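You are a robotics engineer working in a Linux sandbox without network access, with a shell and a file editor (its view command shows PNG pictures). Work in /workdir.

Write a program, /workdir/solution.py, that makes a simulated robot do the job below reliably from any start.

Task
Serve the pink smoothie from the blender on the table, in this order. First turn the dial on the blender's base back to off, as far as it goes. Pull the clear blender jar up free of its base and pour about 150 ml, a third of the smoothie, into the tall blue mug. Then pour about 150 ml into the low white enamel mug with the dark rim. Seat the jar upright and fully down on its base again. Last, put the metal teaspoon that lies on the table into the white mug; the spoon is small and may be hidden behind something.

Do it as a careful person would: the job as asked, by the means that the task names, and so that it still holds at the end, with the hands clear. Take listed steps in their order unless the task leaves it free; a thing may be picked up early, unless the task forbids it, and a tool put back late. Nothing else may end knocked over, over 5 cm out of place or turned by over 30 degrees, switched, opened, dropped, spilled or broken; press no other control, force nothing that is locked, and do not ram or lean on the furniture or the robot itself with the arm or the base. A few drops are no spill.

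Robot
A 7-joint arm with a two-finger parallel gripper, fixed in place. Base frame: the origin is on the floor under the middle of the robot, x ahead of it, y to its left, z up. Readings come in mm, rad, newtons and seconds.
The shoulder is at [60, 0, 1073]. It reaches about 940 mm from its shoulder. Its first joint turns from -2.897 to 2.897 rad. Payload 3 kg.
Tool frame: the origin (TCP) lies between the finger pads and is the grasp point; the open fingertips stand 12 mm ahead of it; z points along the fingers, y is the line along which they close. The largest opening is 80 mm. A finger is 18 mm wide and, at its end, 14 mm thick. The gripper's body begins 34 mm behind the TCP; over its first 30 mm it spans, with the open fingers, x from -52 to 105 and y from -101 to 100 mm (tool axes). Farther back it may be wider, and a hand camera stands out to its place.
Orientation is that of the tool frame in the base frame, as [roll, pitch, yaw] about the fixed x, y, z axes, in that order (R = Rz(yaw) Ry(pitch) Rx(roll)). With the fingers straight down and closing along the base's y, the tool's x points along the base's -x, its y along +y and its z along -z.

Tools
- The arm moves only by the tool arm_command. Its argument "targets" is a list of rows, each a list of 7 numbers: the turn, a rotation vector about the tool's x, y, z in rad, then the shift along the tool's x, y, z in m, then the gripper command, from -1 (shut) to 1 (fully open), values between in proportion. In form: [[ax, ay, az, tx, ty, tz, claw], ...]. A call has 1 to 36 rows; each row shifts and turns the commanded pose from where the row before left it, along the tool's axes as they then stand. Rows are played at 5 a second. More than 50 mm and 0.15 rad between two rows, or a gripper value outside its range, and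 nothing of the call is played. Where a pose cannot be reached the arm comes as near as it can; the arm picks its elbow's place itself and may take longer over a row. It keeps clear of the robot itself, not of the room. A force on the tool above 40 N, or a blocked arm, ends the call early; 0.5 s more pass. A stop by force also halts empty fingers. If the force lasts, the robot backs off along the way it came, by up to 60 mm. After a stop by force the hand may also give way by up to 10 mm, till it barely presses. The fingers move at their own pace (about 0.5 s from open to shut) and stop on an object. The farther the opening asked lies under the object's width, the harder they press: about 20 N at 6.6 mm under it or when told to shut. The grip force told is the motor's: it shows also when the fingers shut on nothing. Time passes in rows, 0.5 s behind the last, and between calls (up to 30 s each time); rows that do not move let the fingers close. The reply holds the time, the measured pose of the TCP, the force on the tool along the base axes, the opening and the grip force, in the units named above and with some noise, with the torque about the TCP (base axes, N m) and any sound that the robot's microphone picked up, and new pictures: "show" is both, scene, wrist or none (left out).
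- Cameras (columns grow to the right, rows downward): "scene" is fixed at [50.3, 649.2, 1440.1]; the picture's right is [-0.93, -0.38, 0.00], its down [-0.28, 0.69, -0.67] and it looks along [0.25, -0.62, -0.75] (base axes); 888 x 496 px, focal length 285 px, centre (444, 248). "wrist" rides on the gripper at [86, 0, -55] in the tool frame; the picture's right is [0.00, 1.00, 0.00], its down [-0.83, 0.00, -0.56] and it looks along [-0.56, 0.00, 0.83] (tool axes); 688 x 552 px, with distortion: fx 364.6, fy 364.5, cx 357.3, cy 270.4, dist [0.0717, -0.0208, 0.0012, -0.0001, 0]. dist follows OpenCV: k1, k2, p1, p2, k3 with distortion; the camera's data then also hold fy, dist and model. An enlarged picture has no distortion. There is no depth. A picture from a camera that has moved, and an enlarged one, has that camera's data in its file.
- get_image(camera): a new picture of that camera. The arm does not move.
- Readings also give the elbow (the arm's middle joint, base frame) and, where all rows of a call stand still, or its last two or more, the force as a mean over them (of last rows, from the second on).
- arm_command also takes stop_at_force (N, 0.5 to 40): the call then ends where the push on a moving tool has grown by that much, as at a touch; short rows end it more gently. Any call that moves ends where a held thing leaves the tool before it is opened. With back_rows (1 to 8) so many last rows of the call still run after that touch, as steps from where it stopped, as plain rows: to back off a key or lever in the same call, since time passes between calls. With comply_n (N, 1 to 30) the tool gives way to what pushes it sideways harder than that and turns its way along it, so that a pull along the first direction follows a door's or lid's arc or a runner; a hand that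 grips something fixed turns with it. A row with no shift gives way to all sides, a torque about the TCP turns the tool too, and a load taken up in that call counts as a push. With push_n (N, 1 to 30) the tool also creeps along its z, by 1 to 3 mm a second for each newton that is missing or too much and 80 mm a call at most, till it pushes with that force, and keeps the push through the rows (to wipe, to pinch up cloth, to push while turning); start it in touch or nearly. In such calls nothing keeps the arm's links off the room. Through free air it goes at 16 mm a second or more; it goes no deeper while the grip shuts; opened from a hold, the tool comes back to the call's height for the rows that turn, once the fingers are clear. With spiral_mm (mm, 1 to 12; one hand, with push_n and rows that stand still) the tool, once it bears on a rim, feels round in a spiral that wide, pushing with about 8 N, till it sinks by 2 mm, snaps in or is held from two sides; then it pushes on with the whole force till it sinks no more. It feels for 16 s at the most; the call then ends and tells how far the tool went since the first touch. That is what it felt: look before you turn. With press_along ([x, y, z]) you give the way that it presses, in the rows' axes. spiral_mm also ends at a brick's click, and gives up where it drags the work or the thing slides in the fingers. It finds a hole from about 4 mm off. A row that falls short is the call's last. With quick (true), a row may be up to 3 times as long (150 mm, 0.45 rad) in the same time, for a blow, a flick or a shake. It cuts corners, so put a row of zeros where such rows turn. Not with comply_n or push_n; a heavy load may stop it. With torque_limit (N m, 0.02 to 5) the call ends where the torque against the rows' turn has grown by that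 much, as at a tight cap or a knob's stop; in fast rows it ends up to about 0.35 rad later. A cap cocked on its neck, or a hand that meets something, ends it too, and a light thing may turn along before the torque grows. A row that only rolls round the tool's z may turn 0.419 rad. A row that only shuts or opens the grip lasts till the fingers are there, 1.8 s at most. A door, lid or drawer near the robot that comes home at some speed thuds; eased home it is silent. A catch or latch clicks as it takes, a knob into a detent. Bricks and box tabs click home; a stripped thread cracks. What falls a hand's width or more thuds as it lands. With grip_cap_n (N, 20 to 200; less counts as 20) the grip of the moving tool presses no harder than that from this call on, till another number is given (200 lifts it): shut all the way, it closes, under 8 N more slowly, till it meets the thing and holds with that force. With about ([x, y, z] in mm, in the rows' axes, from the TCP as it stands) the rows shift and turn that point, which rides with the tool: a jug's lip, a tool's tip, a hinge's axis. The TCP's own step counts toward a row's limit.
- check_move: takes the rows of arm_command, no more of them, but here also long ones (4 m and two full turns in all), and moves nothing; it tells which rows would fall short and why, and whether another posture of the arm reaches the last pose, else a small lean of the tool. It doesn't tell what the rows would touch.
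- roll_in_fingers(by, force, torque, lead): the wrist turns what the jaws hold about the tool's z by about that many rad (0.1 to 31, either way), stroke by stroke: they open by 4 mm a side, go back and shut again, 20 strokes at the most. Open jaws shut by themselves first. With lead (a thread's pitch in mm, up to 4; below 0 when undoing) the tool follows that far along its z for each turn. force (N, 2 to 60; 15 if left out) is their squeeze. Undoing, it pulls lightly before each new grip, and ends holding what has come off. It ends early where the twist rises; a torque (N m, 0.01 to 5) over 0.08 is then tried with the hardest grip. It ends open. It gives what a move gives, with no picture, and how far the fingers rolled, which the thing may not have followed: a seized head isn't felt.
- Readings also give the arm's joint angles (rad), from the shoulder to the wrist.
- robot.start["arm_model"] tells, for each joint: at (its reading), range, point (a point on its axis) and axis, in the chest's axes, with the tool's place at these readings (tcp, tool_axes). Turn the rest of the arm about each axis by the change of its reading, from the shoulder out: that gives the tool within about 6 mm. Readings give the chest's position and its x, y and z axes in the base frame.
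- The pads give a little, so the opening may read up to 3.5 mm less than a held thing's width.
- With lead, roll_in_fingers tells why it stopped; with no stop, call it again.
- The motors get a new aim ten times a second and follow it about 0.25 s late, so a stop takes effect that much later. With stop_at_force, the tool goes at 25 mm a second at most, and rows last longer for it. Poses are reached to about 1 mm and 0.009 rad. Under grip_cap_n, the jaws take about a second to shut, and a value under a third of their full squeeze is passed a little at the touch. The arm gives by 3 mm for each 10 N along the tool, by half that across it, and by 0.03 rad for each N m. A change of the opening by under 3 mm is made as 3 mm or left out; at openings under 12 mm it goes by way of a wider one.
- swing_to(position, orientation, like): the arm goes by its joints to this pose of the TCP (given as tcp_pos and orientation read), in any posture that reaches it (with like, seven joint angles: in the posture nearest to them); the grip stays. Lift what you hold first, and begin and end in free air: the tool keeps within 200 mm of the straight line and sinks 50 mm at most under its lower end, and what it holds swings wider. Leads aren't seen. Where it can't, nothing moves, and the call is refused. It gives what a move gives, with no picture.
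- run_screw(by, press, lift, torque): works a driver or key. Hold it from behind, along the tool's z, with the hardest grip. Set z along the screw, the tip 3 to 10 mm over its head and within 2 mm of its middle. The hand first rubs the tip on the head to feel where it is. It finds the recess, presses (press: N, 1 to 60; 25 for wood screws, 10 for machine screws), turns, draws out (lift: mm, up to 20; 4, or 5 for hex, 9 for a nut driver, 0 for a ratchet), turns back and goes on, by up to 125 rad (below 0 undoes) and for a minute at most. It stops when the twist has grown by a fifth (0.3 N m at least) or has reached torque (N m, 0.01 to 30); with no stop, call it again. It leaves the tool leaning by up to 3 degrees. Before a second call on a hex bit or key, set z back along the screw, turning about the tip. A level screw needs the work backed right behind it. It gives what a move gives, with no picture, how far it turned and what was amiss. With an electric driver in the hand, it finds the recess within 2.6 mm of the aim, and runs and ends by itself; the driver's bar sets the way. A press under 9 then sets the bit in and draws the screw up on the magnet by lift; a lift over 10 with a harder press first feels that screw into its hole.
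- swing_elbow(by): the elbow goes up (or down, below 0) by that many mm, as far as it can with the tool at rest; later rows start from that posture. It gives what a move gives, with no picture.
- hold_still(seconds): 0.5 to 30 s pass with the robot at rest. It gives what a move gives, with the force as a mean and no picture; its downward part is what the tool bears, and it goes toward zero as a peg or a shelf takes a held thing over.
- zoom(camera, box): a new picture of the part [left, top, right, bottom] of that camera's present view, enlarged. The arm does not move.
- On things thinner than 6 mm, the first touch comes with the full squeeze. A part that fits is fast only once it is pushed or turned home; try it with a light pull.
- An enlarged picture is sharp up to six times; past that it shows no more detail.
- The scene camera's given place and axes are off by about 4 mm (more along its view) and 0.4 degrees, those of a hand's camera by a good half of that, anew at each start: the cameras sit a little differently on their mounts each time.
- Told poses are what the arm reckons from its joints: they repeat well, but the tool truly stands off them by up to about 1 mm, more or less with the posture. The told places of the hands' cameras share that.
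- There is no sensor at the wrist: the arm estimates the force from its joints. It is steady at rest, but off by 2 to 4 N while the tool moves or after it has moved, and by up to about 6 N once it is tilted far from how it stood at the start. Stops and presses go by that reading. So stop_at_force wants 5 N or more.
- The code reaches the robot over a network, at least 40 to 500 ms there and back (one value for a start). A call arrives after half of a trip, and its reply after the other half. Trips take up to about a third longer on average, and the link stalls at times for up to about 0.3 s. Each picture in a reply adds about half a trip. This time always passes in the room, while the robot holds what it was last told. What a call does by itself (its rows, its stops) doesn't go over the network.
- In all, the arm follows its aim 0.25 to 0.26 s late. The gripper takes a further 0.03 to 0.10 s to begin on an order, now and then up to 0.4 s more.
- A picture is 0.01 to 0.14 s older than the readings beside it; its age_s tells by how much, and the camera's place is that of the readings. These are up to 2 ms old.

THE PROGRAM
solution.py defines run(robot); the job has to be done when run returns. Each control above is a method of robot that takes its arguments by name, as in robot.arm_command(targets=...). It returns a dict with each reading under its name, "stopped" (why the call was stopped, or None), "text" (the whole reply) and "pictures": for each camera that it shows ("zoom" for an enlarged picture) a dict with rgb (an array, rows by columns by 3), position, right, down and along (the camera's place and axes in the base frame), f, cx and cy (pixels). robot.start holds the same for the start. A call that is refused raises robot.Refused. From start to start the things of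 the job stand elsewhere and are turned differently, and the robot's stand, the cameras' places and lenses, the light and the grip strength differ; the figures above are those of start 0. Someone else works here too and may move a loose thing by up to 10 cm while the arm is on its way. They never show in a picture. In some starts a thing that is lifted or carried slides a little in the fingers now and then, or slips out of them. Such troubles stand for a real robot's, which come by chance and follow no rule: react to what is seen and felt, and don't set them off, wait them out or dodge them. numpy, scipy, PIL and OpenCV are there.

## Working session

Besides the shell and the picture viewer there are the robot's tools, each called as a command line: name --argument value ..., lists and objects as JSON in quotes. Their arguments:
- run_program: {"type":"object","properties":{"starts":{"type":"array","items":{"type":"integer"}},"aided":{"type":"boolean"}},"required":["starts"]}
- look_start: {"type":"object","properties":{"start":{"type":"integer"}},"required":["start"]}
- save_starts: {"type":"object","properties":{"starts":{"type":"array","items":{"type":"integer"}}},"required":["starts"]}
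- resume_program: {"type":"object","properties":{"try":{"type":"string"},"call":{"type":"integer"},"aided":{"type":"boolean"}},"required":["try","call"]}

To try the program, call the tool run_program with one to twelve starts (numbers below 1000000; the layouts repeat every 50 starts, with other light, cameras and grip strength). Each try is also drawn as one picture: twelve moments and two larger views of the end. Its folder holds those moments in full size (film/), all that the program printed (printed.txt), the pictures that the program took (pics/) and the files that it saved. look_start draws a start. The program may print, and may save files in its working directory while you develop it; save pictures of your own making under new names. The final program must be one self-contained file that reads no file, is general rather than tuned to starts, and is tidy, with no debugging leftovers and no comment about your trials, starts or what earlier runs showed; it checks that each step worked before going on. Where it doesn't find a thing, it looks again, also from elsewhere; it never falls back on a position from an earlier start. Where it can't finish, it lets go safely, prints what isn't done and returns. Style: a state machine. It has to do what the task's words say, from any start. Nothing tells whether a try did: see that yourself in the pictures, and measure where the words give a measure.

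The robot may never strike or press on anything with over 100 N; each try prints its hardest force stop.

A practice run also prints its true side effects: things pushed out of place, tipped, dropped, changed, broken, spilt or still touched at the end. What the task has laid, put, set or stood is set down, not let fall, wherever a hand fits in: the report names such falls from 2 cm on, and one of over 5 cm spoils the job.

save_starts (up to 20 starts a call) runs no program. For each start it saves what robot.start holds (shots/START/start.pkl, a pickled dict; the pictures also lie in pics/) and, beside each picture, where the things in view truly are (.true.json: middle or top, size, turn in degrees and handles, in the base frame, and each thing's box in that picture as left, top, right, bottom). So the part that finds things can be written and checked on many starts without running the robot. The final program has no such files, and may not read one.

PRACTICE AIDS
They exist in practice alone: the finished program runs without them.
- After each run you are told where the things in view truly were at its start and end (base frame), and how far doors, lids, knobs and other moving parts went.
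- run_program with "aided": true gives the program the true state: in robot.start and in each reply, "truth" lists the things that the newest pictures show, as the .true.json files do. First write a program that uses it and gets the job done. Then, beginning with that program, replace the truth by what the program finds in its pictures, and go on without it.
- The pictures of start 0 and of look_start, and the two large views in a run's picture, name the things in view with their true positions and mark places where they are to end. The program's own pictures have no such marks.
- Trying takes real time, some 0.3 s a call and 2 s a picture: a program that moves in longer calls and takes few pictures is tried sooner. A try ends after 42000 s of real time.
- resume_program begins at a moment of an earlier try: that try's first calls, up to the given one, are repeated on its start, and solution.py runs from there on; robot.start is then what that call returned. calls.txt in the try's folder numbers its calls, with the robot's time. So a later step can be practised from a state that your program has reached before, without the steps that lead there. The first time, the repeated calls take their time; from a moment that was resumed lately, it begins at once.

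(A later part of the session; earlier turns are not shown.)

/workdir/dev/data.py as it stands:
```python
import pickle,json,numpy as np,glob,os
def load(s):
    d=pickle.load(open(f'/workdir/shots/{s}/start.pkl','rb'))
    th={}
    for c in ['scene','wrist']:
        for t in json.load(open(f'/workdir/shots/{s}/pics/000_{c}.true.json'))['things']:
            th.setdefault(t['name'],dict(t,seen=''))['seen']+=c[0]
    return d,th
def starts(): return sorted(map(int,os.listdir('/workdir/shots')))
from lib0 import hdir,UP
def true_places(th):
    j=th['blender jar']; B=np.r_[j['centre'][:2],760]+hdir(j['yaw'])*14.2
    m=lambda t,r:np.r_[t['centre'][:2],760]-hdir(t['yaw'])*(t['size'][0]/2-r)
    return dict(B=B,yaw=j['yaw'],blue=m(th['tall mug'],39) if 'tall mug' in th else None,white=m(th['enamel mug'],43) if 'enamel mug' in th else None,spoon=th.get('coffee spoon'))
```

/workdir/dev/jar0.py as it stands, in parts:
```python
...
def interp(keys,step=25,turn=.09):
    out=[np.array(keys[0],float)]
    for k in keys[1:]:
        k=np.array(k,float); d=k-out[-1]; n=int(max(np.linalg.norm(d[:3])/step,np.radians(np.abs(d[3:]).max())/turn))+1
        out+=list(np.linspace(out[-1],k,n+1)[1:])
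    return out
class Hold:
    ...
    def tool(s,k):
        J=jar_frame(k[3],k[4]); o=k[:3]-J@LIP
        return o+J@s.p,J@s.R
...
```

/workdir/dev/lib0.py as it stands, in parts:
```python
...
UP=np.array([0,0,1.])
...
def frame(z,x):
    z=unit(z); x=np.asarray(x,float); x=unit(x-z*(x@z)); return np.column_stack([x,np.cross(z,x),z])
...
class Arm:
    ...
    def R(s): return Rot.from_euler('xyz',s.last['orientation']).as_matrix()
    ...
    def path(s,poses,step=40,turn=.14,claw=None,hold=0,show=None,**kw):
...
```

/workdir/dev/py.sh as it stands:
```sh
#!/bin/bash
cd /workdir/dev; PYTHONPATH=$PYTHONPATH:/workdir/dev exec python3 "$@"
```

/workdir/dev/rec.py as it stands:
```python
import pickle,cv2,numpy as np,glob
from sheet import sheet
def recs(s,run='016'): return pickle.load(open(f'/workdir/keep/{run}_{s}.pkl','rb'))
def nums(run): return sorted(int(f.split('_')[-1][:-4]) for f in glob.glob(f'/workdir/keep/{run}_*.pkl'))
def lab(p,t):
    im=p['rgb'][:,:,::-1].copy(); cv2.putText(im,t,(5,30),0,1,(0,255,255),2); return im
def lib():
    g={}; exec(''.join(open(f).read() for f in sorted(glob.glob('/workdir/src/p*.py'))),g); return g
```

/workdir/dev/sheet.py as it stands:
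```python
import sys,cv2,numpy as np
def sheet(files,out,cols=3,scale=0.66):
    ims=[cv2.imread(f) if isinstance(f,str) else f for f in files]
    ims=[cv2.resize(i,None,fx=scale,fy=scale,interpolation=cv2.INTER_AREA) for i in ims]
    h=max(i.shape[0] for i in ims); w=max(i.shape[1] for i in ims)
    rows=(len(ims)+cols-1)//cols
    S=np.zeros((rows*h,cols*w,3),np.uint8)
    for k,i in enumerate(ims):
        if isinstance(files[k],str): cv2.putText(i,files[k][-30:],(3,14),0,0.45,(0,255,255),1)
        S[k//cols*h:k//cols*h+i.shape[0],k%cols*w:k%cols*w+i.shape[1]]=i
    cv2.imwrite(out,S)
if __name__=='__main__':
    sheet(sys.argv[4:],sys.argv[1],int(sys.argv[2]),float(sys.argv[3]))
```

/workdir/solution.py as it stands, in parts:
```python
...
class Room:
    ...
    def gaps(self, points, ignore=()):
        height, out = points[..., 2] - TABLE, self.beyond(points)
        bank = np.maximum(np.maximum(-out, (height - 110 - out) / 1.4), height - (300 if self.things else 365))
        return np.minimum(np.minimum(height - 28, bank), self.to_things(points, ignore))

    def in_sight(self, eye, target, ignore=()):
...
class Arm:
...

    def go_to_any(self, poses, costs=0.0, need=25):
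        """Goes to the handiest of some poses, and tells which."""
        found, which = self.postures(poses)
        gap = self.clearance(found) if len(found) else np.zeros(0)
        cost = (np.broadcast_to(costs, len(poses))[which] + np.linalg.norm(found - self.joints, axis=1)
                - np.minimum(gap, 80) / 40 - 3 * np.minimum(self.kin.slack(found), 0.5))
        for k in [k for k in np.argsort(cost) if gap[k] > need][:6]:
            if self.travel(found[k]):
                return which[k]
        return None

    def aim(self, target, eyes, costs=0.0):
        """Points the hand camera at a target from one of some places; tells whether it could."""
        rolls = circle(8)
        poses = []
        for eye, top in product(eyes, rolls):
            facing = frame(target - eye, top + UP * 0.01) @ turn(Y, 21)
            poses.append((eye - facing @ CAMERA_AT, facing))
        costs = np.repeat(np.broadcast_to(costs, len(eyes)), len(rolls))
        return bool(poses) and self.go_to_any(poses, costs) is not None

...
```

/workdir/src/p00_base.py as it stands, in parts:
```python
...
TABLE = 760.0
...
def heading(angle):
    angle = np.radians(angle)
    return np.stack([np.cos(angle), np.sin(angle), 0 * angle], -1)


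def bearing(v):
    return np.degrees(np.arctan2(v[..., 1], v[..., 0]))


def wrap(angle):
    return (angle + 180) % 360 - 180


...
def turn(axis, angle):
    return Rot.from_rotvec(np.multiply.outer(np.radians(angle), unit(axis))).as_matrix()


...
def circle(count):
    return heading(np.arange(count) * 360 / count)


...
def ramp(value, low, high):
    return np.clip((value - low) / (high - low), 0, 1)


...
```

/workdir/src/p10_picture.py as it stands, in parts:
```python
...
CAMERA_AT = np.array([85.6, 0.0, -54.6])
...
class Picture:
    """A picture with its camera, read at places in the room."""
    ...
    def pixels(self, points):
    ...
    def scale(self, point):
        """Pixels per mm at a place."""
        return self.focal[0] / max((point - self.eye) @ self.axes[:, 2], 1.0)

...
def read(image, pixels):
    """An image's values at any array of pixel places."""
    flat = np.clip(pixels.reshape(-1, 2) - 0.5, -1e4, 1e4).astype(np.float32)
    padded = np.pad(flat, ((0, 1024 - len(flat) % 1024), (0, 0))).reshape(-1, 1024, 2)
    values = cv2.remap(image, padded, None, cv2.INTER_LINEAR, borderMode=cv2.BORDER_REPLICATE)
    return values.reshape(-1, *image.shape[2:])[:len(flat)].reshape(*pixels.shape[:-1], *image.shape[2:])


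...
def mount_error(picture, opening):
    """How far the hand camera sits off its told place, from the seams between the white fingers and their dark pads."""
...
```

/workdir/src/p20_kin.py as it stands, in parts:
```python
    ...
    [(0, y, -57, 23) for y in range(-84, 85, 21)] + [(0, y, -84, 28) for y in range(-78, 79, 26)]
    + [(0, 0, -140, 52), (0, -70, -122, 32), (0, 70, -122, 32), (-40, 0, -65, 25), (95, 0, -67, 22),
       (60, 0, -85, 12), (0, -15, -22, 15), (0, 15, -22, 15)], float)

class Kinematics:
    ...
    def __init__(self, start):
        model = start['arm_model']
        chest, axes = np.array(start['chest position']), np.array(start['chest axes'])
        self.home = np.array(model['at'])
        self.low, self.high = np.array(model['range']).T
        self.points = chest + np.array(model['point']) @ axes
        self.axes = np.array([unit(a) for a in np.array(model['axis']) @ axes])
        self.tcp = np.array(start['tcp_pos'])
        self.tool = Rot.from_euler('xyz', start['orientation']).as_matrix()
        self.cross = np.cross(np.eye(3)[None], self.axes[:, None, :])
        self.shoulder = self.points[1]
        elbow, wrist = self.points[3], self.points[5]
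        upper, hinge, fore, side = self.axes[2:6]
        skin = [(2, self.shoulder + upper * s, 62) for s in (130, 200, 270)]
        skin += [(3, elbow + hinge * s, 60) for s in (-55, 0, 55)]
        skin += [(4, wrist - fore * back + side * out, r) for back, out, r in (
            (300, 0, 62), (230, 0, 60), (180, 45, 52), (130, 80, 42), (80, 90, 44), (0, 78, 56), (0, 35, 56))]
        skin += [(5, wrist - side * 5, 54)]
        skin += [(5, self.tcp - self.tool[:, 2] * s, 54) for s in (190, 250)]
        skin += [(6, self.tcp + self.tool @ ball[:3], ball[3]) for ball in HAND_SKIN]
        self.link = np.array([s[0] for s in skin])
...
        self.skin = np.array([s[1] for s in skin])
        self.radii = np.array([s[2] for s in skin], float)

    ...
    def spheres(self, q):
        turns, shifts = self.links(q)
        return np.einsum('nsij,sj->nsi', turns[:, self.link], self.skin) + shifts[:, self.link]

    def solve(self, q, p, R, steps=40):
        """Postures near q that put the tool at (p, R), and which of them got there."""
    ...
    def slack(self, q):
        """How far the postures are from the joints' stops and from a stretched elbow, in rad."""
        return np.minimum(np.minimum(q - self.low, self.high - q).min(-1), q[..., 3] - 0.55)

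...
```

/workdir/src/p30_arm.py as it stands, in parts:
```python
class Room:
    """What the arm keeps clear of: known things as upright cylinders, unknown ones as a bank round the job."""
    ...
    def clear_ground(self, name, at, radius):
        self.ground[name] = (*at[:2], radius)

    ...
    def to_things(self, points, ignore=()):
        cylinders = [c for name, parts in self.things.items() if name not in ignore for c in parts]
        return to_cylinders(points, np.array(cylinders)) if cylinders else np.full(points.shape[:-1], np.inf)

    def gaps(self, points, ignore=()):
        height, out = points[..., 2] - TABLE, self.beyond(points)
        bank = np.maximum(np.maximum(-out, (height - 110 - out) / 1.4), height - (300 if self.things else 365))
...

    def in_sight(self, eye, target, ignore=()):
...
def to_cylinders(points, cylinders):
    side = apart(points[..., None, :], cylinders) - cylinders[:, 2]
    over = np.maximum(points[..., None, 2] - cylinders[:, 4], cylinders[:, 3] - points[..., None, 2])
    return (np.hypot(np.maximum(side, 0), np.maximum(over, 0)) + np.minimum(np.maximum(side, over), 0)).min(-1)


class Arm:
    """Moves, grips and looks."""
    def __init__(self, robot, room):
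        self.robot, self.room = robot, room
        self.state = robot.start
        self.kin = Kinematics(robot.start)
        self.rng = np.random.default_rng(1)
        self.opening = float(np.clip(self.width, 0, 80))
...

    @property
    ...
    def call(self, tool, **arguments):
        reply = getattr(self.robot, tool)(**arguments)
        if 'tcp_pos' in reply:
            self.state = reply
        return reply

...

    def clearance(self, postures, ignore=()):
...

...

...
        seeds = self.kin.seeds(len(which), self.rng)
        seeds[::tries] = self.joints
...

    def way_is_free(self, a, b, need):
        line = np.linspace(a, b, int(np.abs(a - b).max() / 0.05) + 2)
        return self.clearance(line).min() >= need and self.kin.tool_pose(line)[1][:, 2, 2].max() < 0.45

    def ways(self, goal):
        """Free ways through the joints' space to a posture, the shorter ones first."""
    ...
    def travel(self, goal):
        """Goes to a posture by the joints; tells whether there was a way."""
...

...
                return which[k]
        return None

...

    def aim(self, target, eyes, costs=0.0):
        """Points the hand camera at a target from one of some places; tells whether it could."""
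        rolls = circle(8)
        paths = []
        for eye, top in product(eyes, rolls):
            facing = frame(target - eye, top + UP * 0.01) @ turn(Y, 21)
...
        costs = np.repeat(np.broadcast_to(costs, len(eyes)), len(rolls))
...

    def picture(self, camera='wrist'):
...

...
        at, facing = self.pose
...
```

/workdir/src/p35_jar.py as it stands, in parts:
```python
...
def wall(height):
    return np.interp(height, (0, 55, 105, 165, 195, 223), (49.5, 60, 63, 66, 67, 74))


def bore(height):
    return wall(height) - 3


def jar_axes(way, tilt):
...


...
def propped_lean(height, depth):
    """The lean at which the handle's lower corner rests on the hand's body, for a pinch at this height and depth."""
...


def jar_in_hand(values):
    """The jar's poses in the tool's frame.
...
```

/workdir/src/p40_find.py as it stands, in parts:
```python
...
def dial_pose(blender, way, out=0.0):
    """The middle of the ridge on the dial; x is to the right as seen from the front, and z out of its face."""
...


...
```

```bash
cd /workdir; python3 - <<'E'
p='src/p20_kin.py'; s=open(p).read()
s=s.replace("(95, 0, -67, 22),\n       (60, 0, -85, 12)]","(95, 0, -67, 22),\n       (60, 0, -85, 12), (0, -15, -22, 15), (0, 15, -22, 15)]")
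s=s.replace("        self.link = np.array([s[0] for s in skin])\n","        self.link = np.array([s[0] for s in skin])\n        self.hand = self.link == 6\n")
open(p,'w').write(s)

p='src/p30_arm.py'; s=open(p).read()
s=s.replace("""        return np.minimum(np.minimum(height - 28, bank), self.to_things(points, ignore))
""","""        flat = 0 if 'flat things' in ignore else 28
        return np.minimum(np.minimum(height - flat, bank), self.to_things(points, ignore))
""")
a=s.index("    def clearance(self"); b=s.index("    def way_is_free")
s=s[:a]+'''    def clearance(self, postures, ignore=()):
        """The least gap between the arm and the room; the hand alone may come near what is to be ignored."""
        balls, radii, hand = self.kin.spheres(postures), self.kin.radii, self.kin.hand
        return np.hstack([self.room.gaps(balls[:, ~hand]) - radii[~hand],
                          self.room.gaps(balls[:, hand], ignore) - radii[hand],
                          to_cylinders(balls[:, 6:], Room.MAST) - radii[6:] - 10,
                          to_cylinders(balls[:, :6], Room.MAST[:2]) - radii[:6] - 10]).min(1)

    def rehearse(self, postures, paths, which, ignore=()):
        """Follows paths in thought, one from each posture; tells the room left on the way, and the last postures."""
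        at, facing = (np.array([[pose[part] for pose in path] for path in paths])[which] for part in (0, 1))
        margin, postures = np.full(len(which), np.inf), postures.copy()
        for step in range(at.shape[1]):
            live = np.flatnonzero(margin > -20)
            if len(live):
                postures[live], reached = self.kin.solve(postures[live], at[live, step], facing[live, step], 10)
                room = np.minimum(self.clearance(postures[live], ignore), self.kin.slack(postures[live]) * 130)
                margin[live] = np.minimum(margin[live], np.where(reached, room, -100))
        return margin, postures

    def options(self, paths, ignore=(), tries=8):
        """Postures to begin paths in: each with the number of its path, the room left on it and its last posture."""
        which = np.repeat(np.arange(len(paths)), tries)
        seeds = self.kin.seeds(len(which), self.rng)
        seeds[::tries] = self.joints
        first, _ = self.kin.solve(seeds, *(np.array([path[0][part] for path in paths])[which] for part in (0, 1)))
        margin, last = self.rehearse(first, paths, which, ignore)
        return first, which, margin, last

'''+s[b:]
a=s.index("    def go_to_any"); b=s.index("    def aim(")
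s=s[:a]+'''    def take(self, first, which, margin, costs=0.0, need=8):
        """Goes to the handiest of some options, and tells the number of its path; None if none has room."""
        cost = costs + 0.7 * np.linalg.norm(first - self.joints, axis=1) + 60 / np.clip(margin, 1, 60)
        for k in [k for k in np.argsort(cost) if margin[k] > need][:6]:
            if self.travel(first[k]):
                return which[k]
        return None

    def go_to_start(self, paths, costs=0.0, ignore=(), need=8, tries=8):
        """Goes to the first pose of the handiest of some paths, and tells its number; None if none has room."""
        first, which, margin, _ = self.options(paths, ignore, tries)
        return self.take(first, which, margin, np.broadcast_to(costs, len(paths))[which], need)

'''+s[b:]
s=s.replace("poses.append((eye - facing @ CAMERA_AT, facing))","paths.append([(eye - facing @ CAMERA_AT, facing)])").replace("        poses = []\n        for eye, top","        paths = []\n        for eye, top")
s=s.replace("return bool(poses) and self.go_to_any(poses, costs) is not None","return bool(paths) and self.go_to_start(paths, costs, need=25) is not None")
a=s.index("    def picture(self")
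s=s[:a]+'''    def picture(self, camera='wrist'):
        data = self.call('get_image', camera=camera)['pictures'][camera]
        if camera != 'wrist':
            return Picture(data, on_hand=False)
        if len(self.mount_errors) < 5 and self.width > 75:
            self.mount_errors.append(mount_error(Picture(data), self.width))
        return Picture(data, mount_error=np.median(self.mount_errors, 0))

    def close_up(self, target, reach):
        """An enlarged picture from the hand of what lies within reach of a target."""
        at, facing = self.pose
        view, target = self.first_view, self.first_view.tool[0] + self.first_view.tool[1] @ ((target - at) @ facing)
        half = np.minimum(max(reach * view.scale(target), 46) * view.size / view.size[1], view.size / 2)
        middle = np.clip(view.pixels(target), half, view.size - half)
        reply = self.call('zoom', camera='wrist', box=[int(v) for v in (*(middle - half), *(middle + half))])
        return Picture(reply['pictures']['zoom'], mount_error=np.median(self.mount_errors, 0))


'''
s=s.replace("        self.opening = float(np.clip(self.width, 0, 80))\n","""        self.opening = float(np.clip(self.width, 0, 80))
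        self.first_view = Picture(robot.start['pictures']['wrist'])
        self.mount_errors = [mount_error(self.first_view, self.width)]
""")
open(p,'w').write(s)
E
cat > src/p50_paths.py <<'E'
# ---------------------------------------------------------------- paths for the work

def backed(pose, by):
    """A pose drawn back along the fingers."""
    return pose[0] - pose[1][:, 2] * by, pose[1]


def moved(pose, by):
    return pose[0] + by, pose[1]


def dial_push(dial, angle, slope, gap=0.0):
    """The pose of the shut fingers against the tail of the dial's ridge, when the dial stands at an angle."""
    at, (_, up, out) = dial[0], dial[1].T
    above = turn(out, 22) @ up
    sink = np.radians(slope)
    facing = frame(-out * np.cos(sink) - above * np.sin(sink), out)
    touch = at - turn(out, -angle) @ up * 12 + turn(out, 90 - angle) @ up * (5 + gap)
    corner = touch + 7 * (above / np.tan(sink) - out)
    return corner - np.cross(above, out) * 14 + facing @ [9, 0, -10], facing


def dial_path(dial, angle, slope):
    """Poses far from the dial, near it, and then along the arc till past its stop."""
    near = dial_push(dial, angle, slope, 8)
    far = moved(near, dial[1][:, 2] * 45 + UP * 110)
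    return [far, moved(near, dial[1][:, 2] * 25 + UP * 20), near] + [
        dial_push(dial, a, slope) for a in np.linspace(angle, -12, 5)]


def mug_path(mug, goal, way, side):
    """Poses that pinch a mug's rim on one side, set the mug down at a goal and leave it."""
    pinch = mug.top + heading(way) * (mug.radius - 2) - UP * 5, frame(-UP, heading(way + 90 * side))
    there = moved(pinch, goal - mug.at)
    return [moved(pinch, UP * 70), pinch, moved(pinch, UP * 12), moved(there, UP * 12), there, moved(there, UP * 70)]


PINCH = np.array([BAR, 0, 125.0])  # where the jar is held, in its frame
LIFT_TILT = 21.5  # tipped this far, the jar props its handle's lower corner on the hand
CARRY_HEIGHT = 200.0  # of the jar's lowest point over the table
JAR_SKIN = np.vstack([np.c_[circle(8) * 38 + UP * 12, [14] * 8], [(0, 0, 58, 60), (0, 0, 105, 64), (0, 0, 150, 67)],
                      np.c_[circle(10) * 56 + UP * 190, [13] * 10], np.c_[circle(16) * 68 + UP * 217, [7] * 16]])


def rocked(seat, way, tilt):
    """The jar's pose when it is tipped forward on the edge of its foot, which keeps inside the collar."""
    axes = jar_axes(way, tilt)
    inward = np.maximum(0.25 * tilt, 25 * np.tan(np.radians(tilt + 11)) - 8.5)
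    return seat + heading(way) * (48 - np.asarray(inward)[..., None]) - axes[..., 0] * 48, axes


def pinching(jar, pinch, way, lean):
    """The tool's pose with its pads at a place on the jar, its fingers along a way and raised by a lean."""
    facing = turn(UP, way) @ turn(Y, -lean) @ frame(X, UP)
    return backed((jar[0] + jar[1] @ pinch, facing), 3)


def rocking_path(seat, way, pinch, tilt, leans):
    """The tool's poses from the seated jar to the tipped one, while the lean goes from one value to another."""
    return [pinching(rocked(seat, way, t), pinch, way, lean)
            for t, lean in zip(np.linspace(0, tilt, 5), np.linspace(*leans, 5))]


def lift_path(seat, way, lean):
    """Poses beside the jar, before its handle, on it, while the jar tips, and with the jar lifted."""
    rocking = rocking_path(seat, way, PINCH, LIFT_TILT, (lean, propped_lean(PINCH[2], 0) - LIFT_TILT))
    back = -heading(way)
    beside = rocking[0][0] + back * 100 + UP * 60, frame(-back, UP)
    return [beside, moved(rocking[0], back * 45), *rocking, moved(rocking[-1], back * 3 + UP * (CARRY_HEIGHT - SEAT))]


def lip_rise(tilt):
    """The height of the tipped jar's lip over its lowest point."""
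    return (turn(Y, tilt) @ (LIP - X * wall(0)))[2]


def carried(stance):
    """The jar's pose for a stance: its lip's x and y, its lowest point's height over the table, its way and tilt."""
    x, y, low, way, tilt = stance
    axes = jar_axes(way, tilt)
    return np.array([x, y, TABLE + low + lip_rise(tilt)]) - axes @ LIP, axes


def stance_of(jar):
    foot, axes = jar
    lip, tilt = foot + axes @ LIP, np.degrees(np.arccos(axes[2, 2]))
    return np.array([*lip[:2], lip[2] - TABLE - lip_rise(tilt), bearing(axes[:, 0]), tilt])


def stances_through(stances, count):
    """So many stances on each leg from one stance to the next."""
    return [s for a, b in zip(stances, stances[1:]) for s in np.linspace(a, b, count + 1)[1:]]


def holding(jar, hold):
    """The tool's pose for a pose of the jar, with the jar held so in the tool's frame."""
    facing = jar[1] @ hold[1].T
    return jar[0] - facing @ hold[0], facing


def squared(hold):
    """The same hold, with the round jar's x across the line of the pinch, so that the pinch stays level."""
    return hold[0], frame(hold[1][:, 2], np.cross(hold[1][:, 2], Y))


def over_mug(mug, way, tilt, onset, short=12.0, aside=0.0):
    """The stance for pouring; before the flow sets in, the jar's foot stays as high as it is then."""
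    lip = mug.at - heading(way) * short + heading(way + 90) * aside
    return np.array([*lip[:2], mug.height + 22 - lip_rise(max(tilt, onset)), way, tilt])


def pour_stances(mug, way, onset, last):
    """Stances high before a mug, for a look at it, ready to pour, at the onset of the flow and at its end."""
    look = over_mug(mug, way, 50, onset, 100, 60) + [0, 0, 25, 0, 0]
    return [np.r_[look[:2], CARRY_HEIGHT, way, 45], look,
            *(over_mug(mug, way, tilt, onset) for tilt in (onset - 7, onset, last))]


def smoothie_volume(tilt, level):
    """The ml in the tipped jar under a surface that lies so high over the middle of its foot."""
    z, x = np.meshgrid(np.arange(18.5, JAR_HEIGHT), np.arange(-74.5, 75))
    depth = level - z * np.cos(np.radians(tilt)) + x * np.sin(np.radians(tilt))
    return (2 * np.sqrt(np.maximum(bore(z) ** 2 - x ** 2, 0)) * ramp(depth, -0.5, 0.5)).sum() / 1000


def kept_at(tilt):
    """The ml that stay in the jar at a tilt; the thick smoothie stands a little over the lip."""
    return smoothie_volume(tilt, (turn(Y, tilt) @ (LIP - X * 3))[2] + 4.4)


def tilt_that_keeps(volume):
    return brentq(lambda tilt: kept_at(tilt) - np.clip(volume, 30, 800), 40, 100, xtol=0.01)


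SPOON_SLOPE = 62.0  # at which the spoon goes into the mug


def spoon_pinch(place, lean, side):
    """The pose that pinches the spoon's handle, in the frame of the lying spoon.

    The hand leans toward the handle's end; its camera is over the bowl (side 1) or away from it (side -1).
    """
    facing = turn(Y, -lean) @ frame(-UP, X * side)
    return backed((X * place + UP * 9 * abs(np.sin(np.radians(lean))), facing), 12)


def spoon_pick_path(at, way, pinch):
    pose = at + turn(UP, way) @ pinch[0], turn(UP, way) @ pinch[1]
    return [moved(pose, UP * 150), moved(pose, UP * 40), pose]


def spoon_drop_path(mug, way, pinch):
    """Poses with the spoon's bowl high over a mug, just over its floor, and with the hand drawn back."""
    axes = turn(UP, way) @ turn(Y, SPOON_SLOPE)
    middle = mug.at + heading(way) * 14 + UP * 3 - axes[:, 0] * 70
    pose = middle + axes @ pinch[0], axes @ pinch[1]
    return [moved(pose, UP * (mug.height + 35)), moved(pose, UP * 25), pose, moved(backed(pose, 30), UP * 70)]


E
cd dev; cat > fake.py <<'E'
from rec import *
from data import *
import time
globals().update(lib())
np.set_printoptions(suppress=True,precision=1,linewidth=200)
class Fake:
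    class Refused(Exception): pass
    def __init__(s,d): s.start=d
def world(s):
    d,th=load(s); L=true_places(th)
    if L['blue'] is None or L['white'] is None or L['spoon'] is None: return None
    room=Room(); a=Arm(Fake(d),room); B=L['B']; yaw=L['yaw']
    room.put('blender',(B,98,0,105),(B,63,0,156)); room.put('jar',(B,66,135,300),(B,75,300,358),(B+heading(yaw+150)*90,25,180,340)); room.clear_ground('blender',B,95)
    room.clear_ground('dial',B+heading(yaw-90)*150,110); room.clear_ground('handle',B+heading(yaw+150)*250,110)
    blue=Mug('blue',125,39,10,L['blue'],th['tall mug']['yaw']); white=Mug('white',80,43,12.6,L['white'],th['enamel mug']['yaw'])
    for m in (blue,white): put(room,m)
    return a,room,B,yaw,blue,white,L['spoon']
def put(room,m):
    room.put(m.name,(m.at,m.radius+1,0,m.height),(m.at+heading(m.handle)*58,20,0,m.height-10)); room.clear_ground(m.name,m.at,90)
E
cat > p1.py <<'E'
from fake import *
for s in starts():
    w=world(s)
    if w is None: print(s,'missing'); continue
    a,room,B,yaw,blue,white,sp=w; R=turn(UP,8-yaw); rm=lambda p:(R@(p-B))[:2].round().astype(int)
    dial=dial_pose(B,yaw-90); slopes=(42,48,55,62)
    paths=[dial_path(dial,60,t) for t in slopes]; ig=('blender','flat things')
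    f,wh,m,_=a.options(paths,ig,40); best=lambda wh,m,n:np.array([m[wh==k].max() for k in range(n)]).round().astype(int)
    o=f'{s:2d} blue {rm(blue.at)} dial {best(wh,m,4)}'
    keep=room.things.pop('blue'); f,wh,m,_=a.options(paths,ig,40); o+=f' free {best(wh,m,4)}'; room.things['blue']=keep
    leans=(8,16,24,32); f,wh,m,_=a.options([lift_path(B+UP*SEAT,yaw-30,l) for l in leans],('jar',),40); o+=f' white {rm(white.at)} lift {best(wh,m,4)}'
    c=np.r_[sp['centre'][:2],760]; room.clear_ground('spoon',c,100); var=[(-47,0,1),(-47,15,1),(-47,30,1),(-47,0,-1),(-47,20,-1),(-30,0,1),(-30,-15,-1)]
    f,wh,m,_=a.options([spoon_pick_path(c,sp['yaw'],spoon_pinch(*v)) for v in var],('flat things',),30); o+=f" spoon {rm(c)} {wrap(sp['yaw']+8-yaw):.0f} {best(wh,m,len(var))}"
    print(o)
E
time ./py.sh p1.py
```

```text
 0 blue [-146 -209] dial [-20 -23 -21 -17] free [16 28 27 19] white [-169  136] lift [  8 -12 -27 -39] spoon [-149  -67] -81 [-47 -44 -47 -47 -46 -46 -41]
 1 blue [ -42 -169] dial [-37 -36 -34 -20] free [16 28 27 19] white [-167  119] lift [ 15  -5 -22 -34] spoon [-190 -104] -7 [19 20 19 19 20 19 20]
 2 blue [-171 -212] dial [ -1  -3  -8 -13] free [16 28 27 19] white [-150  261] lift [37 17  2 -8] spoon [-166   -2] 48 [  3   4  -6  19   0  -6 -21]
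 3 blue [  17 -235] dial [-47 -44 -40 -31] free [16 28 27 19] white [-237  -32] lift [ 15  -6 -22 -34] spoon [-202 -210] 35 [ 2 17  3  5  0  9 20]
 4 blue [  41 -186] dial [-22 -21 -19 -14] free [16 28 27 19] white [-208  341] lift [48 48 48 44] spoon [-215 -169] 6 [ 19   1 -16  19   0  19  20]
 5 blue [-226 -234] dial [16 21 26 19] free [16 28 27 19] white [-231  143] lift [ 19  -1 -17 -28] spoon [-226  -22] -48 [-17 -24 -29 -17 -25   0  18]
 6 blue [-188 -215] dial [16 13 14 15] free [16 28 27 19] white [-187  237] lift [44 24  8  2] spoon [-213   70] -37 [ 6  0 -2  6 -1 15 20]
 7 blue [  41 -273] dial [-24 -21 -17 -11] free [16 28 27 19] white [-193  269] lift [44 24  9  2] spoon [-227  -62] -83 [19 20 19 19 20 19 20]
 8 blue [-188 -202] dial [16 12 11 13] free [16 28 27 19] white [-159  280] lift [48 32 16 12] spoon [-241  -14] -68 [19 20 19 19 20 19 13]
 9 blue [ -67 -179] dial [-40 -37 -33 -30] free [16 28 27 19] white [-199  149] lift [ 17  -3 -19 -31] spoon [-218   21] 174 [-24 -35 -58 -40 -47 -24 -20]
10 blue [-122 -198] dial [-40 -40 -38 -20] free [16 28 27 19] white [-150  293] lift [47 34 18 16] spoon [-135   43] -88 [-16   2   7 -16   7 -26 -37]
11 blue [-146 -182] dial [-24 -27 -21 -23] free [16 28 27 19] white [-185  169] lift [  8 -11 -27 -39] spoon [-229  -79] -88 [19 20 19 19 20 19 20]
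12 blue [-224 -190] dial [16 19 15 11] free [16 28 27 19] white [-211   72] lift [ 15  -5 -22 -34] spoon [-200  -50] 0 [-14  -1  13 -14   4 -24 -29]
13 blue [  12 -200] dial [-22 -35 -33 -31] free [16 28 27 19] white [-207  267] lift [48 31 16 13] spoon [-226  -32] -157 [ 19 -20 -65 -31 -37  19   9]
14 blue [ -34 -166] dial [-38 -37 -36 -34] free [16 28 27 19] white [-214  218] lift [ 34  14  -1 -11] spoon [-143 -211] 83 [19 20 11 19 15 19 -8]
15 blue [-224 -191] dial [16 14 13 12] free [16 28 27 19] white [-144  196] lift [ 20   0 -16 -28] spoon [-106 -194] -98 [  0  -8 -31 -19 -31 -16 -29]
16 blue [ -39 -177] dial [-32 -30 -28 -25] free [16 28 27 19] white [-196  221] lift [40 21  5 -4] spoon [-179  -76] -74 [ -9  -8 -10  -9  -9 -12 -11]
17 blue [   4 -254] dial [-53 -57 -20 -21] free [16 28 27 19] white [-193   67] lift [  8 -12 -27 -39] spoon [-217 -192] -106 [19 20 19 19 20 19 20]
18 blue [-234 -209] dial [16 23 24 19] free [16 28 27 19] white [-202  244] lift [48 35 19 17] spoon [-212  -30] 25 [19 11  7 19  9 19 20]
19 blue [ -57 -197] dial [-38 -34 -29 -23] free [16 28 27 19] white [-174  170] lift [ 18  -2 -18 -30] spoon [-208  -68] -89 [ 5  2 -4  5 -5  9 15]
20 blue [-209 -144] dial [16 28 27 19] free [16 28 27 19] white [-193  329] lift [48 48 35 39] spoon [-171   40] 83 [-26 -19 -24 -26 -26 -30 -39]
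21 blue [  16 -178] dial [-25 -21 -20 -24] free [16 28 27 19] white [-215  148] lift [ 13  -7 -23 -34] spoon [-213  -31] -112 [ -2 -20 -31  -2 -27   7  19]
22 blue [  47 -186] dial [-20 -19 -13  -8] free [16 28 27 19] white [-222   88] lift [ 15  -5 -22 -34] spoon [-167  -89] 64 [19 20 19 19 20 19 20]
23 blue [-136 -164] dial [-30 -22 -21 -24] free [16 28 27 19] white [-236   94] lift [  9 -11 -27 -38] spoon [-150  -17] -82 [-50 -22 -26 -50 -21 -46 -20]
24 blue [ -42 -202] dial [-32 -29 -25 -21] free [16 28 27 19] white [-193  345] lift [47 47 42 43] spoon [-204 -131] 2 [19 20 19 19  0 19 20]
25 blue [-127 -206] dial [-32 -30 -28 -25] free [16 28 27 19] white [-217   96] lift [ 15  -6 -22 -34] spoon [-219 -127] -179 [-25 -37 -23 -25 -25  -9  15]
26 blue [ -64 -187] dial [-40 -37 -21 -24] free [16 28 27 19] white [-219  128] lift [  8 -11 -27 -38] spoon [-170  -44] 89 [  5   0 -25   5 -10  -7 -21]
27 blue [-195 -186] dial [16 21 17 16] free [16 28 27 19] white [-153  206] lift [ 22   2 -14 -25] spoon [-213  -25] -111 [ -3 -21 -30  -3 -26   6   7]
28 blue [-116 -160] dial [-28 -33 -39 -38] free [16 28 27 19] white [-202  228] lift [47 27 11  6] spoon [-172  -28] 106 [-28 -25 -32 -28 -27 -27 -31]
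29 blue [ -20 -205] dial [-25 -28 -31 -20] free [16 28 27 19] white [-214  196] lift [37 17  2 -8] spoon [-202  -89] 46 [19 20 17 19 20 19 20]
30 blue [-170 -163] dial [-25 -28 -21 -24] free [16 28 27 19] white [-204  102] lift [  8 -12 -27 -39] spoon [ -36 -189] 105 [ 19   5 -18  17  -1   5 -20]
31 blue [ -43 -226] dial [-33 -30 -25 -20] free [16 28 27 19] white [-167  162] lift [ 14  -6 -22 -34] spoon [-223   22] 20 [19 20 19 19 18 19 20]
32 blue [ -18 -187] dial [-25 -24 -29 -21] free [16 28 27 19] white [-159   68] lift [ 15  -5 -22 -34] spoon [-186  -58] -51 [-29 -34 -39 -29 -35 -13   3]
33 blue [-203 -161] dial [16 28 27 19] free [16 28 27 19] white [-212  282] lift [47 47 36 41] spoon [-212  -31] -16 [  0  16  19   0  13 -10 -16]
34 blue [-209 -222] dial [16 28 24 19] free [16 28 27 19] white [-197   53] lift [ 14  -6 -22 -34] spoon [ -22 -179] -87 [-21 -45 -83 -41 -60 -11 -24]
35 blue [ -18 -183] dial [-25 -21 -26 -20] free [16 28 27 19] white [-225  152] lift [ 22   2 -14 -25] spoon [-256 -204] -88 [19 20 19  0 20 19  5]
real	0m19.344s
user	0m18.158s
sys	0m1.197s
```

```bash
cd /workdir/dev; cat > /tmp/t.py <<'E'
from rec import *
globals().update(lib())
from data import true_places
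ims=[]
def rsq(h,r,z): 
    w=circle(72); return np.sign(w.round(3))*(h-r)+w*r+UP*z
def over(P,B,yaw,k=1):
    im=cv2.resize(P.rgb[:,:,::-1].astype(np.uint8),None,fx=k,fy=k)
    for (h,r,z),c in (((84,45,5),(0,255,0)),((82,45,25),(0,255,255)),((78,50,60),(255,0,255)),((70,60,90),(255,255,0)),((62,62,108),(0,0,255))):
        cv2.polylines(im,[(P.pixels(B+rsq(h,r,z)@turn(UP,yaw).T)*k).astype(np.int32)],True,c,1,cv2.LINE_AA)
    return im
D={t:(p,T) for t,p,T in recs(12,'017')}; L=true_places(D['scene'][1]); E=mount_error(Picture(D['over0'][0]),80)
ims.append(over(Picture(D['dialB'][0],True,E),L['B'],L['yaw']))
M=pickle.load(open('/workdir/keep/mount.pk','rb')); D={t:p for t,p,_ in recs(150)}
ims.append(over(Picture(D['white ready'],True,M[150]),np.array([490,500,760.]),8,3)[200:750,1150:1750])
sheet(ims,'../tmp/a.jpg',2,1)
E
./py.sh /tmp/t.py && echo ok
```

```text
ok
```

View /workdir/tmp/a.jpg

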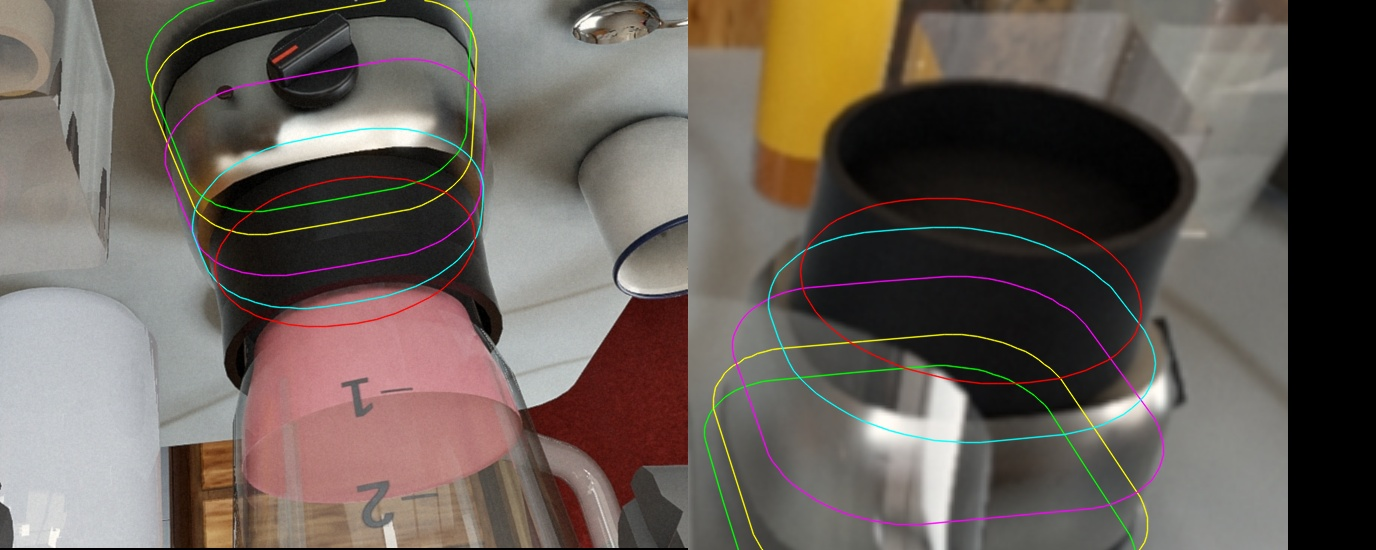

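```bash
cd /workdir; python3 - <<'E'
p='src/p50_paths.py'; s=open(p).read()
a=s.index("SPOON_SLOPE")
s=s[:a]+'''def spoon_pinch(place, lean, side):
    """The pose that pinches the spoon's handle, in the frame of the lying spoon.

    The hand leans toward the handle's end; its camera is over the bowl (side 1) or away from it (side -1).
    """
    facing = turn(Y, -lean) @ frame(-UP, X * side)
    return backed((X * place + UP * 9 * np.sin(np.radians(lean)), facing), 12)


def spoon_pick_path(at, way, place, lean, side, skew):
    """Poses down to the spoon's handle; fingers that come at a skew turn the spoon as they shut."""
    tcp, facing = spoon_pinch(0, lean, side)
    pose = at + heading(way) * place + turn(UP, way + skew) @ tcp, turn(UP, way + skew) @ facing
    return [moved(pose, UP * 160), moved(pose, UP * 90), moved(pose, UP * 30), pose]


def spoon_drop_path(mug, way, place, lean, side):
    """Poses with the spoon's bowl high over a mug, near its floor, just over it, and with the hand drawn back."""
    slope = np.interp(place, (-50, -20), (62, 74))
    axes = turn(UP, way) @ turn(Y, slope)
    middle = mug.at + heading(way) * (slope - 90) / -2 + UP * 3 - axes[:, 0] * 70
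    tcp, facing = spoon_pinch(place, lean, side)
    pose = middle + axes @ tcp, axes @ facing
    return [moved(pose, UP * (mug.height + 35)), moved(pose, UP * 25), pose, moved(backed(pose, 30), UP * 70)]


'''
open(p,'w').write(s)
p='dev/fake.py'; s=open(p).read()
s=s.replace("room.put('blender',(B,98,0,105),(B,63,0,156))","room.put('blender',*[(B+heading(yaw+45+k)*50,48,0,62) for k in (0,90,180,270)],(B,83,0,85),(B,72,0,108),(B,65,0,156),(B+heading(yaw-90)*86,20,40,82))")
s=s.replace("heading(yaw+150)*250,110","heading(yaw+150)*330,170")
open(p,'w').write(s)
E
cd dev; cat > p1.py <<'E'
from fake import *
def pour_margins(a,room,mug,hold,start,postures,ways,onset,last):
    st=[[start]+pour_stances(mug,start[3]+w,onset,last) for w in ways]
    jars=[[carried(x) for x in stances_through(k[:2],5)+stances_through(k[1:],2)] for k in st]
    jm=np.array([(room.gaps(np.array([f+JAR_SKIN[:,:3]@ax.T for f,ax in js]),('jar',mug.name,'flat things'))-JAR_SKIN[:,3]).min() for js in jars])
    paths=[[holding(j,hold) for j in js] for js in jars]
    which=np.tile(np.arange(len(ways)),len(postures)); m,_=a.rehearse(np.repeat(postures,len(ways),0),paths,which,('jar',))
    return np.minimum(m.reshape(len(postures),-1),jm)
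for s in starts():
    a,room,B,yaw,blue,white,sp=world(s); R=turn(UP,8-yaw); rm=lambda p:(R@(p-B))[:2].round().astype(int)
    best=lambda wh,m,n:np.array([m[wh==k].max() for k in range(n)]).round().astype(int)
    leans=(16,24,32); paths=[lift_path(B+UP*SEAT,yaw-30,l) for l in leans]; f,wh,m,last=a.options(paths,('jar',),40); o=f'{s:2d} lift {best(wh,m,3)}'
    hold=jar_in_hand([125,0,0,0,0,0]); at,fa=paths[0][-1]; st=stance_of((at+fa@hold[0],fa@hold[1])); k=np.argsort(-m)[:30]; k=k[m[k]>8]; t=time.time()
    keep=room.things.pop('jar'); ways=np.arange(-120,121,15.)
    mb=pour_margins(a,room,blue,hold,st,last[k],ways,70,75); mw=pour_margins(a,room,white,hold,st,last[k],ways,74,80); room.things['jar']=keep
    tot=np.minimum(m[k],np.minimum(mb.max(1),mw.max(1))); i=tot.argmax()
    o+=f' tot {tot[i]:.0f} lean {leans[wh[k[i]]]} blue {ways[mb[i]>15].astype(int)[[0,-1]] if mb[i].max()>15 else ""} {mb[i].max():.0f} white {ways[mw[i]>15].astype(int)[[0,-1]] if mw[i].max()>15 else ""} {mw[i].max():.0f} {time.time()-t:.1f}s'
    c=np.r_[sp['centre'][:2],760]; room.clear_ground('spoon',c,200); t=time.time()
    var=[v for v in product((-50,-35,-20),(0,15,30,42),(1,-1),(0,20,-20,40,-40)) if v[2]>0 or v[1]<20]
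    f,wh,m,_=a.options([spoon_pick_path(c,sp['yaw'],*v) for v in var],('flat things',),8); b=best(wh,m,len(var))
    o+=' | spoon '+' '.join(f'{sk}:{max(x for x,v in zip(b,var) if abs(v[3])==sk)}' for sk in (0,20,40))+f' {time.time()-t:.1f}s'
    print(o,flush=True)
E
time ./py.sh p1.py
```

```text
 0 lift [44 44 34] tot 25 lean 32 blue [0 0] 25 white [60 60] 46 0.4s | spoon 0:-21 20:-11 40:2 0.2s
 1 lift [43 43 28] tot 23 lean 32 blue [-15  15] 45 white [45 45] 23 0.4s | spoon 0:20 20:20 40:20 0.3s
 2 lift [48 48 44] tot 41 lean 32 blue [-45 -15] 45 white [60 75] 41 0.3s | spoon 0:20 20:20 40:20 0.3s
 3 lift [48 48 44] tot -20 lean 16 blue [-15   0] 36 white  -20 0.3s | spoon 0:9 20:12 40:18 0.2s
 4 lift [48 48 44] tot 17 lean 16 blue [ 0 15] 31 white [75 75] 17 0.4s | spoon 0:19 20:19 40:20 0.3s
 5 lift [36 32 -2] tot 19 lean 16 blue [-30 -30] 19 white [75 75] 20 0.2s | spoon 0:10 20:19 40:17 0.3s
 6 lift [48 48 44] tot 39 lean 32 blue [-45 -15] 45 white [60 75] 39 0.4s | spoon 0:19 20:20 40:20 0.3s
 7 lift [48 48 44] tot 36 lean 16 blue [-15   0] 36 white [75 75] 40 0.5s | spoon 0:20 20:20 40:20 0.3s
 8 lift [48 48 44] tot 41 lean 32 blue [-45 -30] 45 white [60 75] 41 0.4s | spoon 0:20 20:20 40:20 0.3s
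 9 lift [38 38 18] tot 14 lean 32 blue [-30  15] 45 white  14 0.4s | spoon 0:-20 20:2 40:9 0.2s
10 lift [47 47 44] tot 40 lean 32 blue [-45 -30] 45 white [75 75] 40 0.4s | spoon 0:11 20:11 40:11 0.3s
11 lift [48 48 35] tot 41 lean 16 blue [-30   0] 45 white [60 60] 41 0.5s | spoon 0:20 20:20 40:20 0.3s
12 lift [35 35  9] tot 12 lean 16 blue [-60 -30] 36 white  12 0.4s | spoon 0:16 20:0 40:15 0.3s
13 lift [48 48 44] tot 38 lean 16 blue [-15   0] 45 white [75 75] 38 0.5s | spoon 0:19 20:19 40:19 0.3s
14 lift [48 48 42] tot 31 lean 16 blue [-15  15] 44 white [75 75] 31 0.5s | spoon 0:20 20:20 40:19 0.3s
15 lift [48 48 44] tot 20 lean 32 blue [-45 -30] 20 white [60 75] 30 0.3s | spoon 0:3 20:7 40:2 0.2s
16 lift [48 48 44] tot 21 lean 24 blue [-30   0] 45 white [60 60] 21 0.4s | spoon 0:4 20:16 40:20 0.3s
17 lift [37 37 26] tot 8 lean 16 blue [-15   0] 45 white  8 0.3s | spoon 0:20 20:20 40:20 0.2s
18 lift [48 48 44] tot 17 lean 24 blue [-60 -30] 45 white [75 75] 17 0.4s | spoon 0:20 20:20 40:20 0.3s
19 lift [48 48 26] tot 26 lean 32 blue [-30   0] 45 white [60 60] 45 0.4s | spoon 0:19 20:20 40:20 0.3s
20 lift [48 48 44] tot -11 lean 32 blue  -11 white  9 0.3s | spoon 0:-4 20:6 40:20 0.3s
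21 lift [36 36  7] tot 36 lean 16 blue [ 0 30] 38 white [75 75] 36 0.2s | spoon 0:19 20:19 40:19 0.3s
22 lift [35 34  4] tot -10 lean 16 blue [0 0] 25 white  -10 0.2s | spoon 0:20 20:20 40:20 0.3s
23 lift [36 31 -3] tot 18 lean 16 blue [15 15] 18 white [60 60] 31 0.2s | spoon 0:-19 20:-10 40:-4 0.2s
24 lift [47 47 43] tot 24 lean 16 blue [-30   0] 45 white [75 75] 24 0.4s | spoon 0:20 20:20 40:20 0.3s
25 lift [35 34  5] tot 0 lean 16 blue [-45   0] 45 white  0 0.2s | spoon 0:0 20:9 40:0 0.3s
26 lift [35 34  2] tot 23 lean 16 blue [-15  15] 35 white [60 75] 29 0.3s | spoon 0:10 20:19 40:17 0.3s
27 lift [48 48 44] tot 28 lean 32 blue [-30 -30] 28 white [60 75] 28 0.4s | spoon 0:19 20:19 40:19 0.3s
28 lift [48 48 44] tot 29 lean 16 blue [-30   0] 45 white [75 75] 29 0.4s | spoon 0:-15 20:-7 40:3 0.3s
29 lift [48 48 28] tot 22 lean 32 blue [-15   0] 45 white [60 60] 22 0.4s | spoon 0:20 20:20 40:20 0.3s
30 lift [35 35 13] tot 13 lean 32 blue  14 white [60 60] 48 0.4s | spoon 0:20 20:20 40:20 0.3s
31 lift [47 47 41] tot 41 lean 32 blue [-30   0] 45 white [60 60] 44 0.4s | spoon 0:20 20:20 40:20 0.3s
32 lift [48 48 37] tot 8 lean 32 blue [-15   0] 45 white  8 0.3s | spoon 0:-4 20:13 40:12 0.3s
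33 lift [47 47 43] tot 17 lean 24 blue [-30 -30] 17 white [75 75] 18 0.4s | spoon 0:19 20:20 40:20 0.3s
34 lift [38 38 23] tot -17 lean 32 blue  0 white  -17 0.3s | spoon 0:5 20:10 40:-2 0.2s
35 lift [37 36  4] tot -15 lean 16 blue [-15   0] 41 white  -15 0.2s | spoon 0:20 20:20 40:20 0.3s
real	0m31.382s
user	0m30.285s
sys	0m1.101s
```

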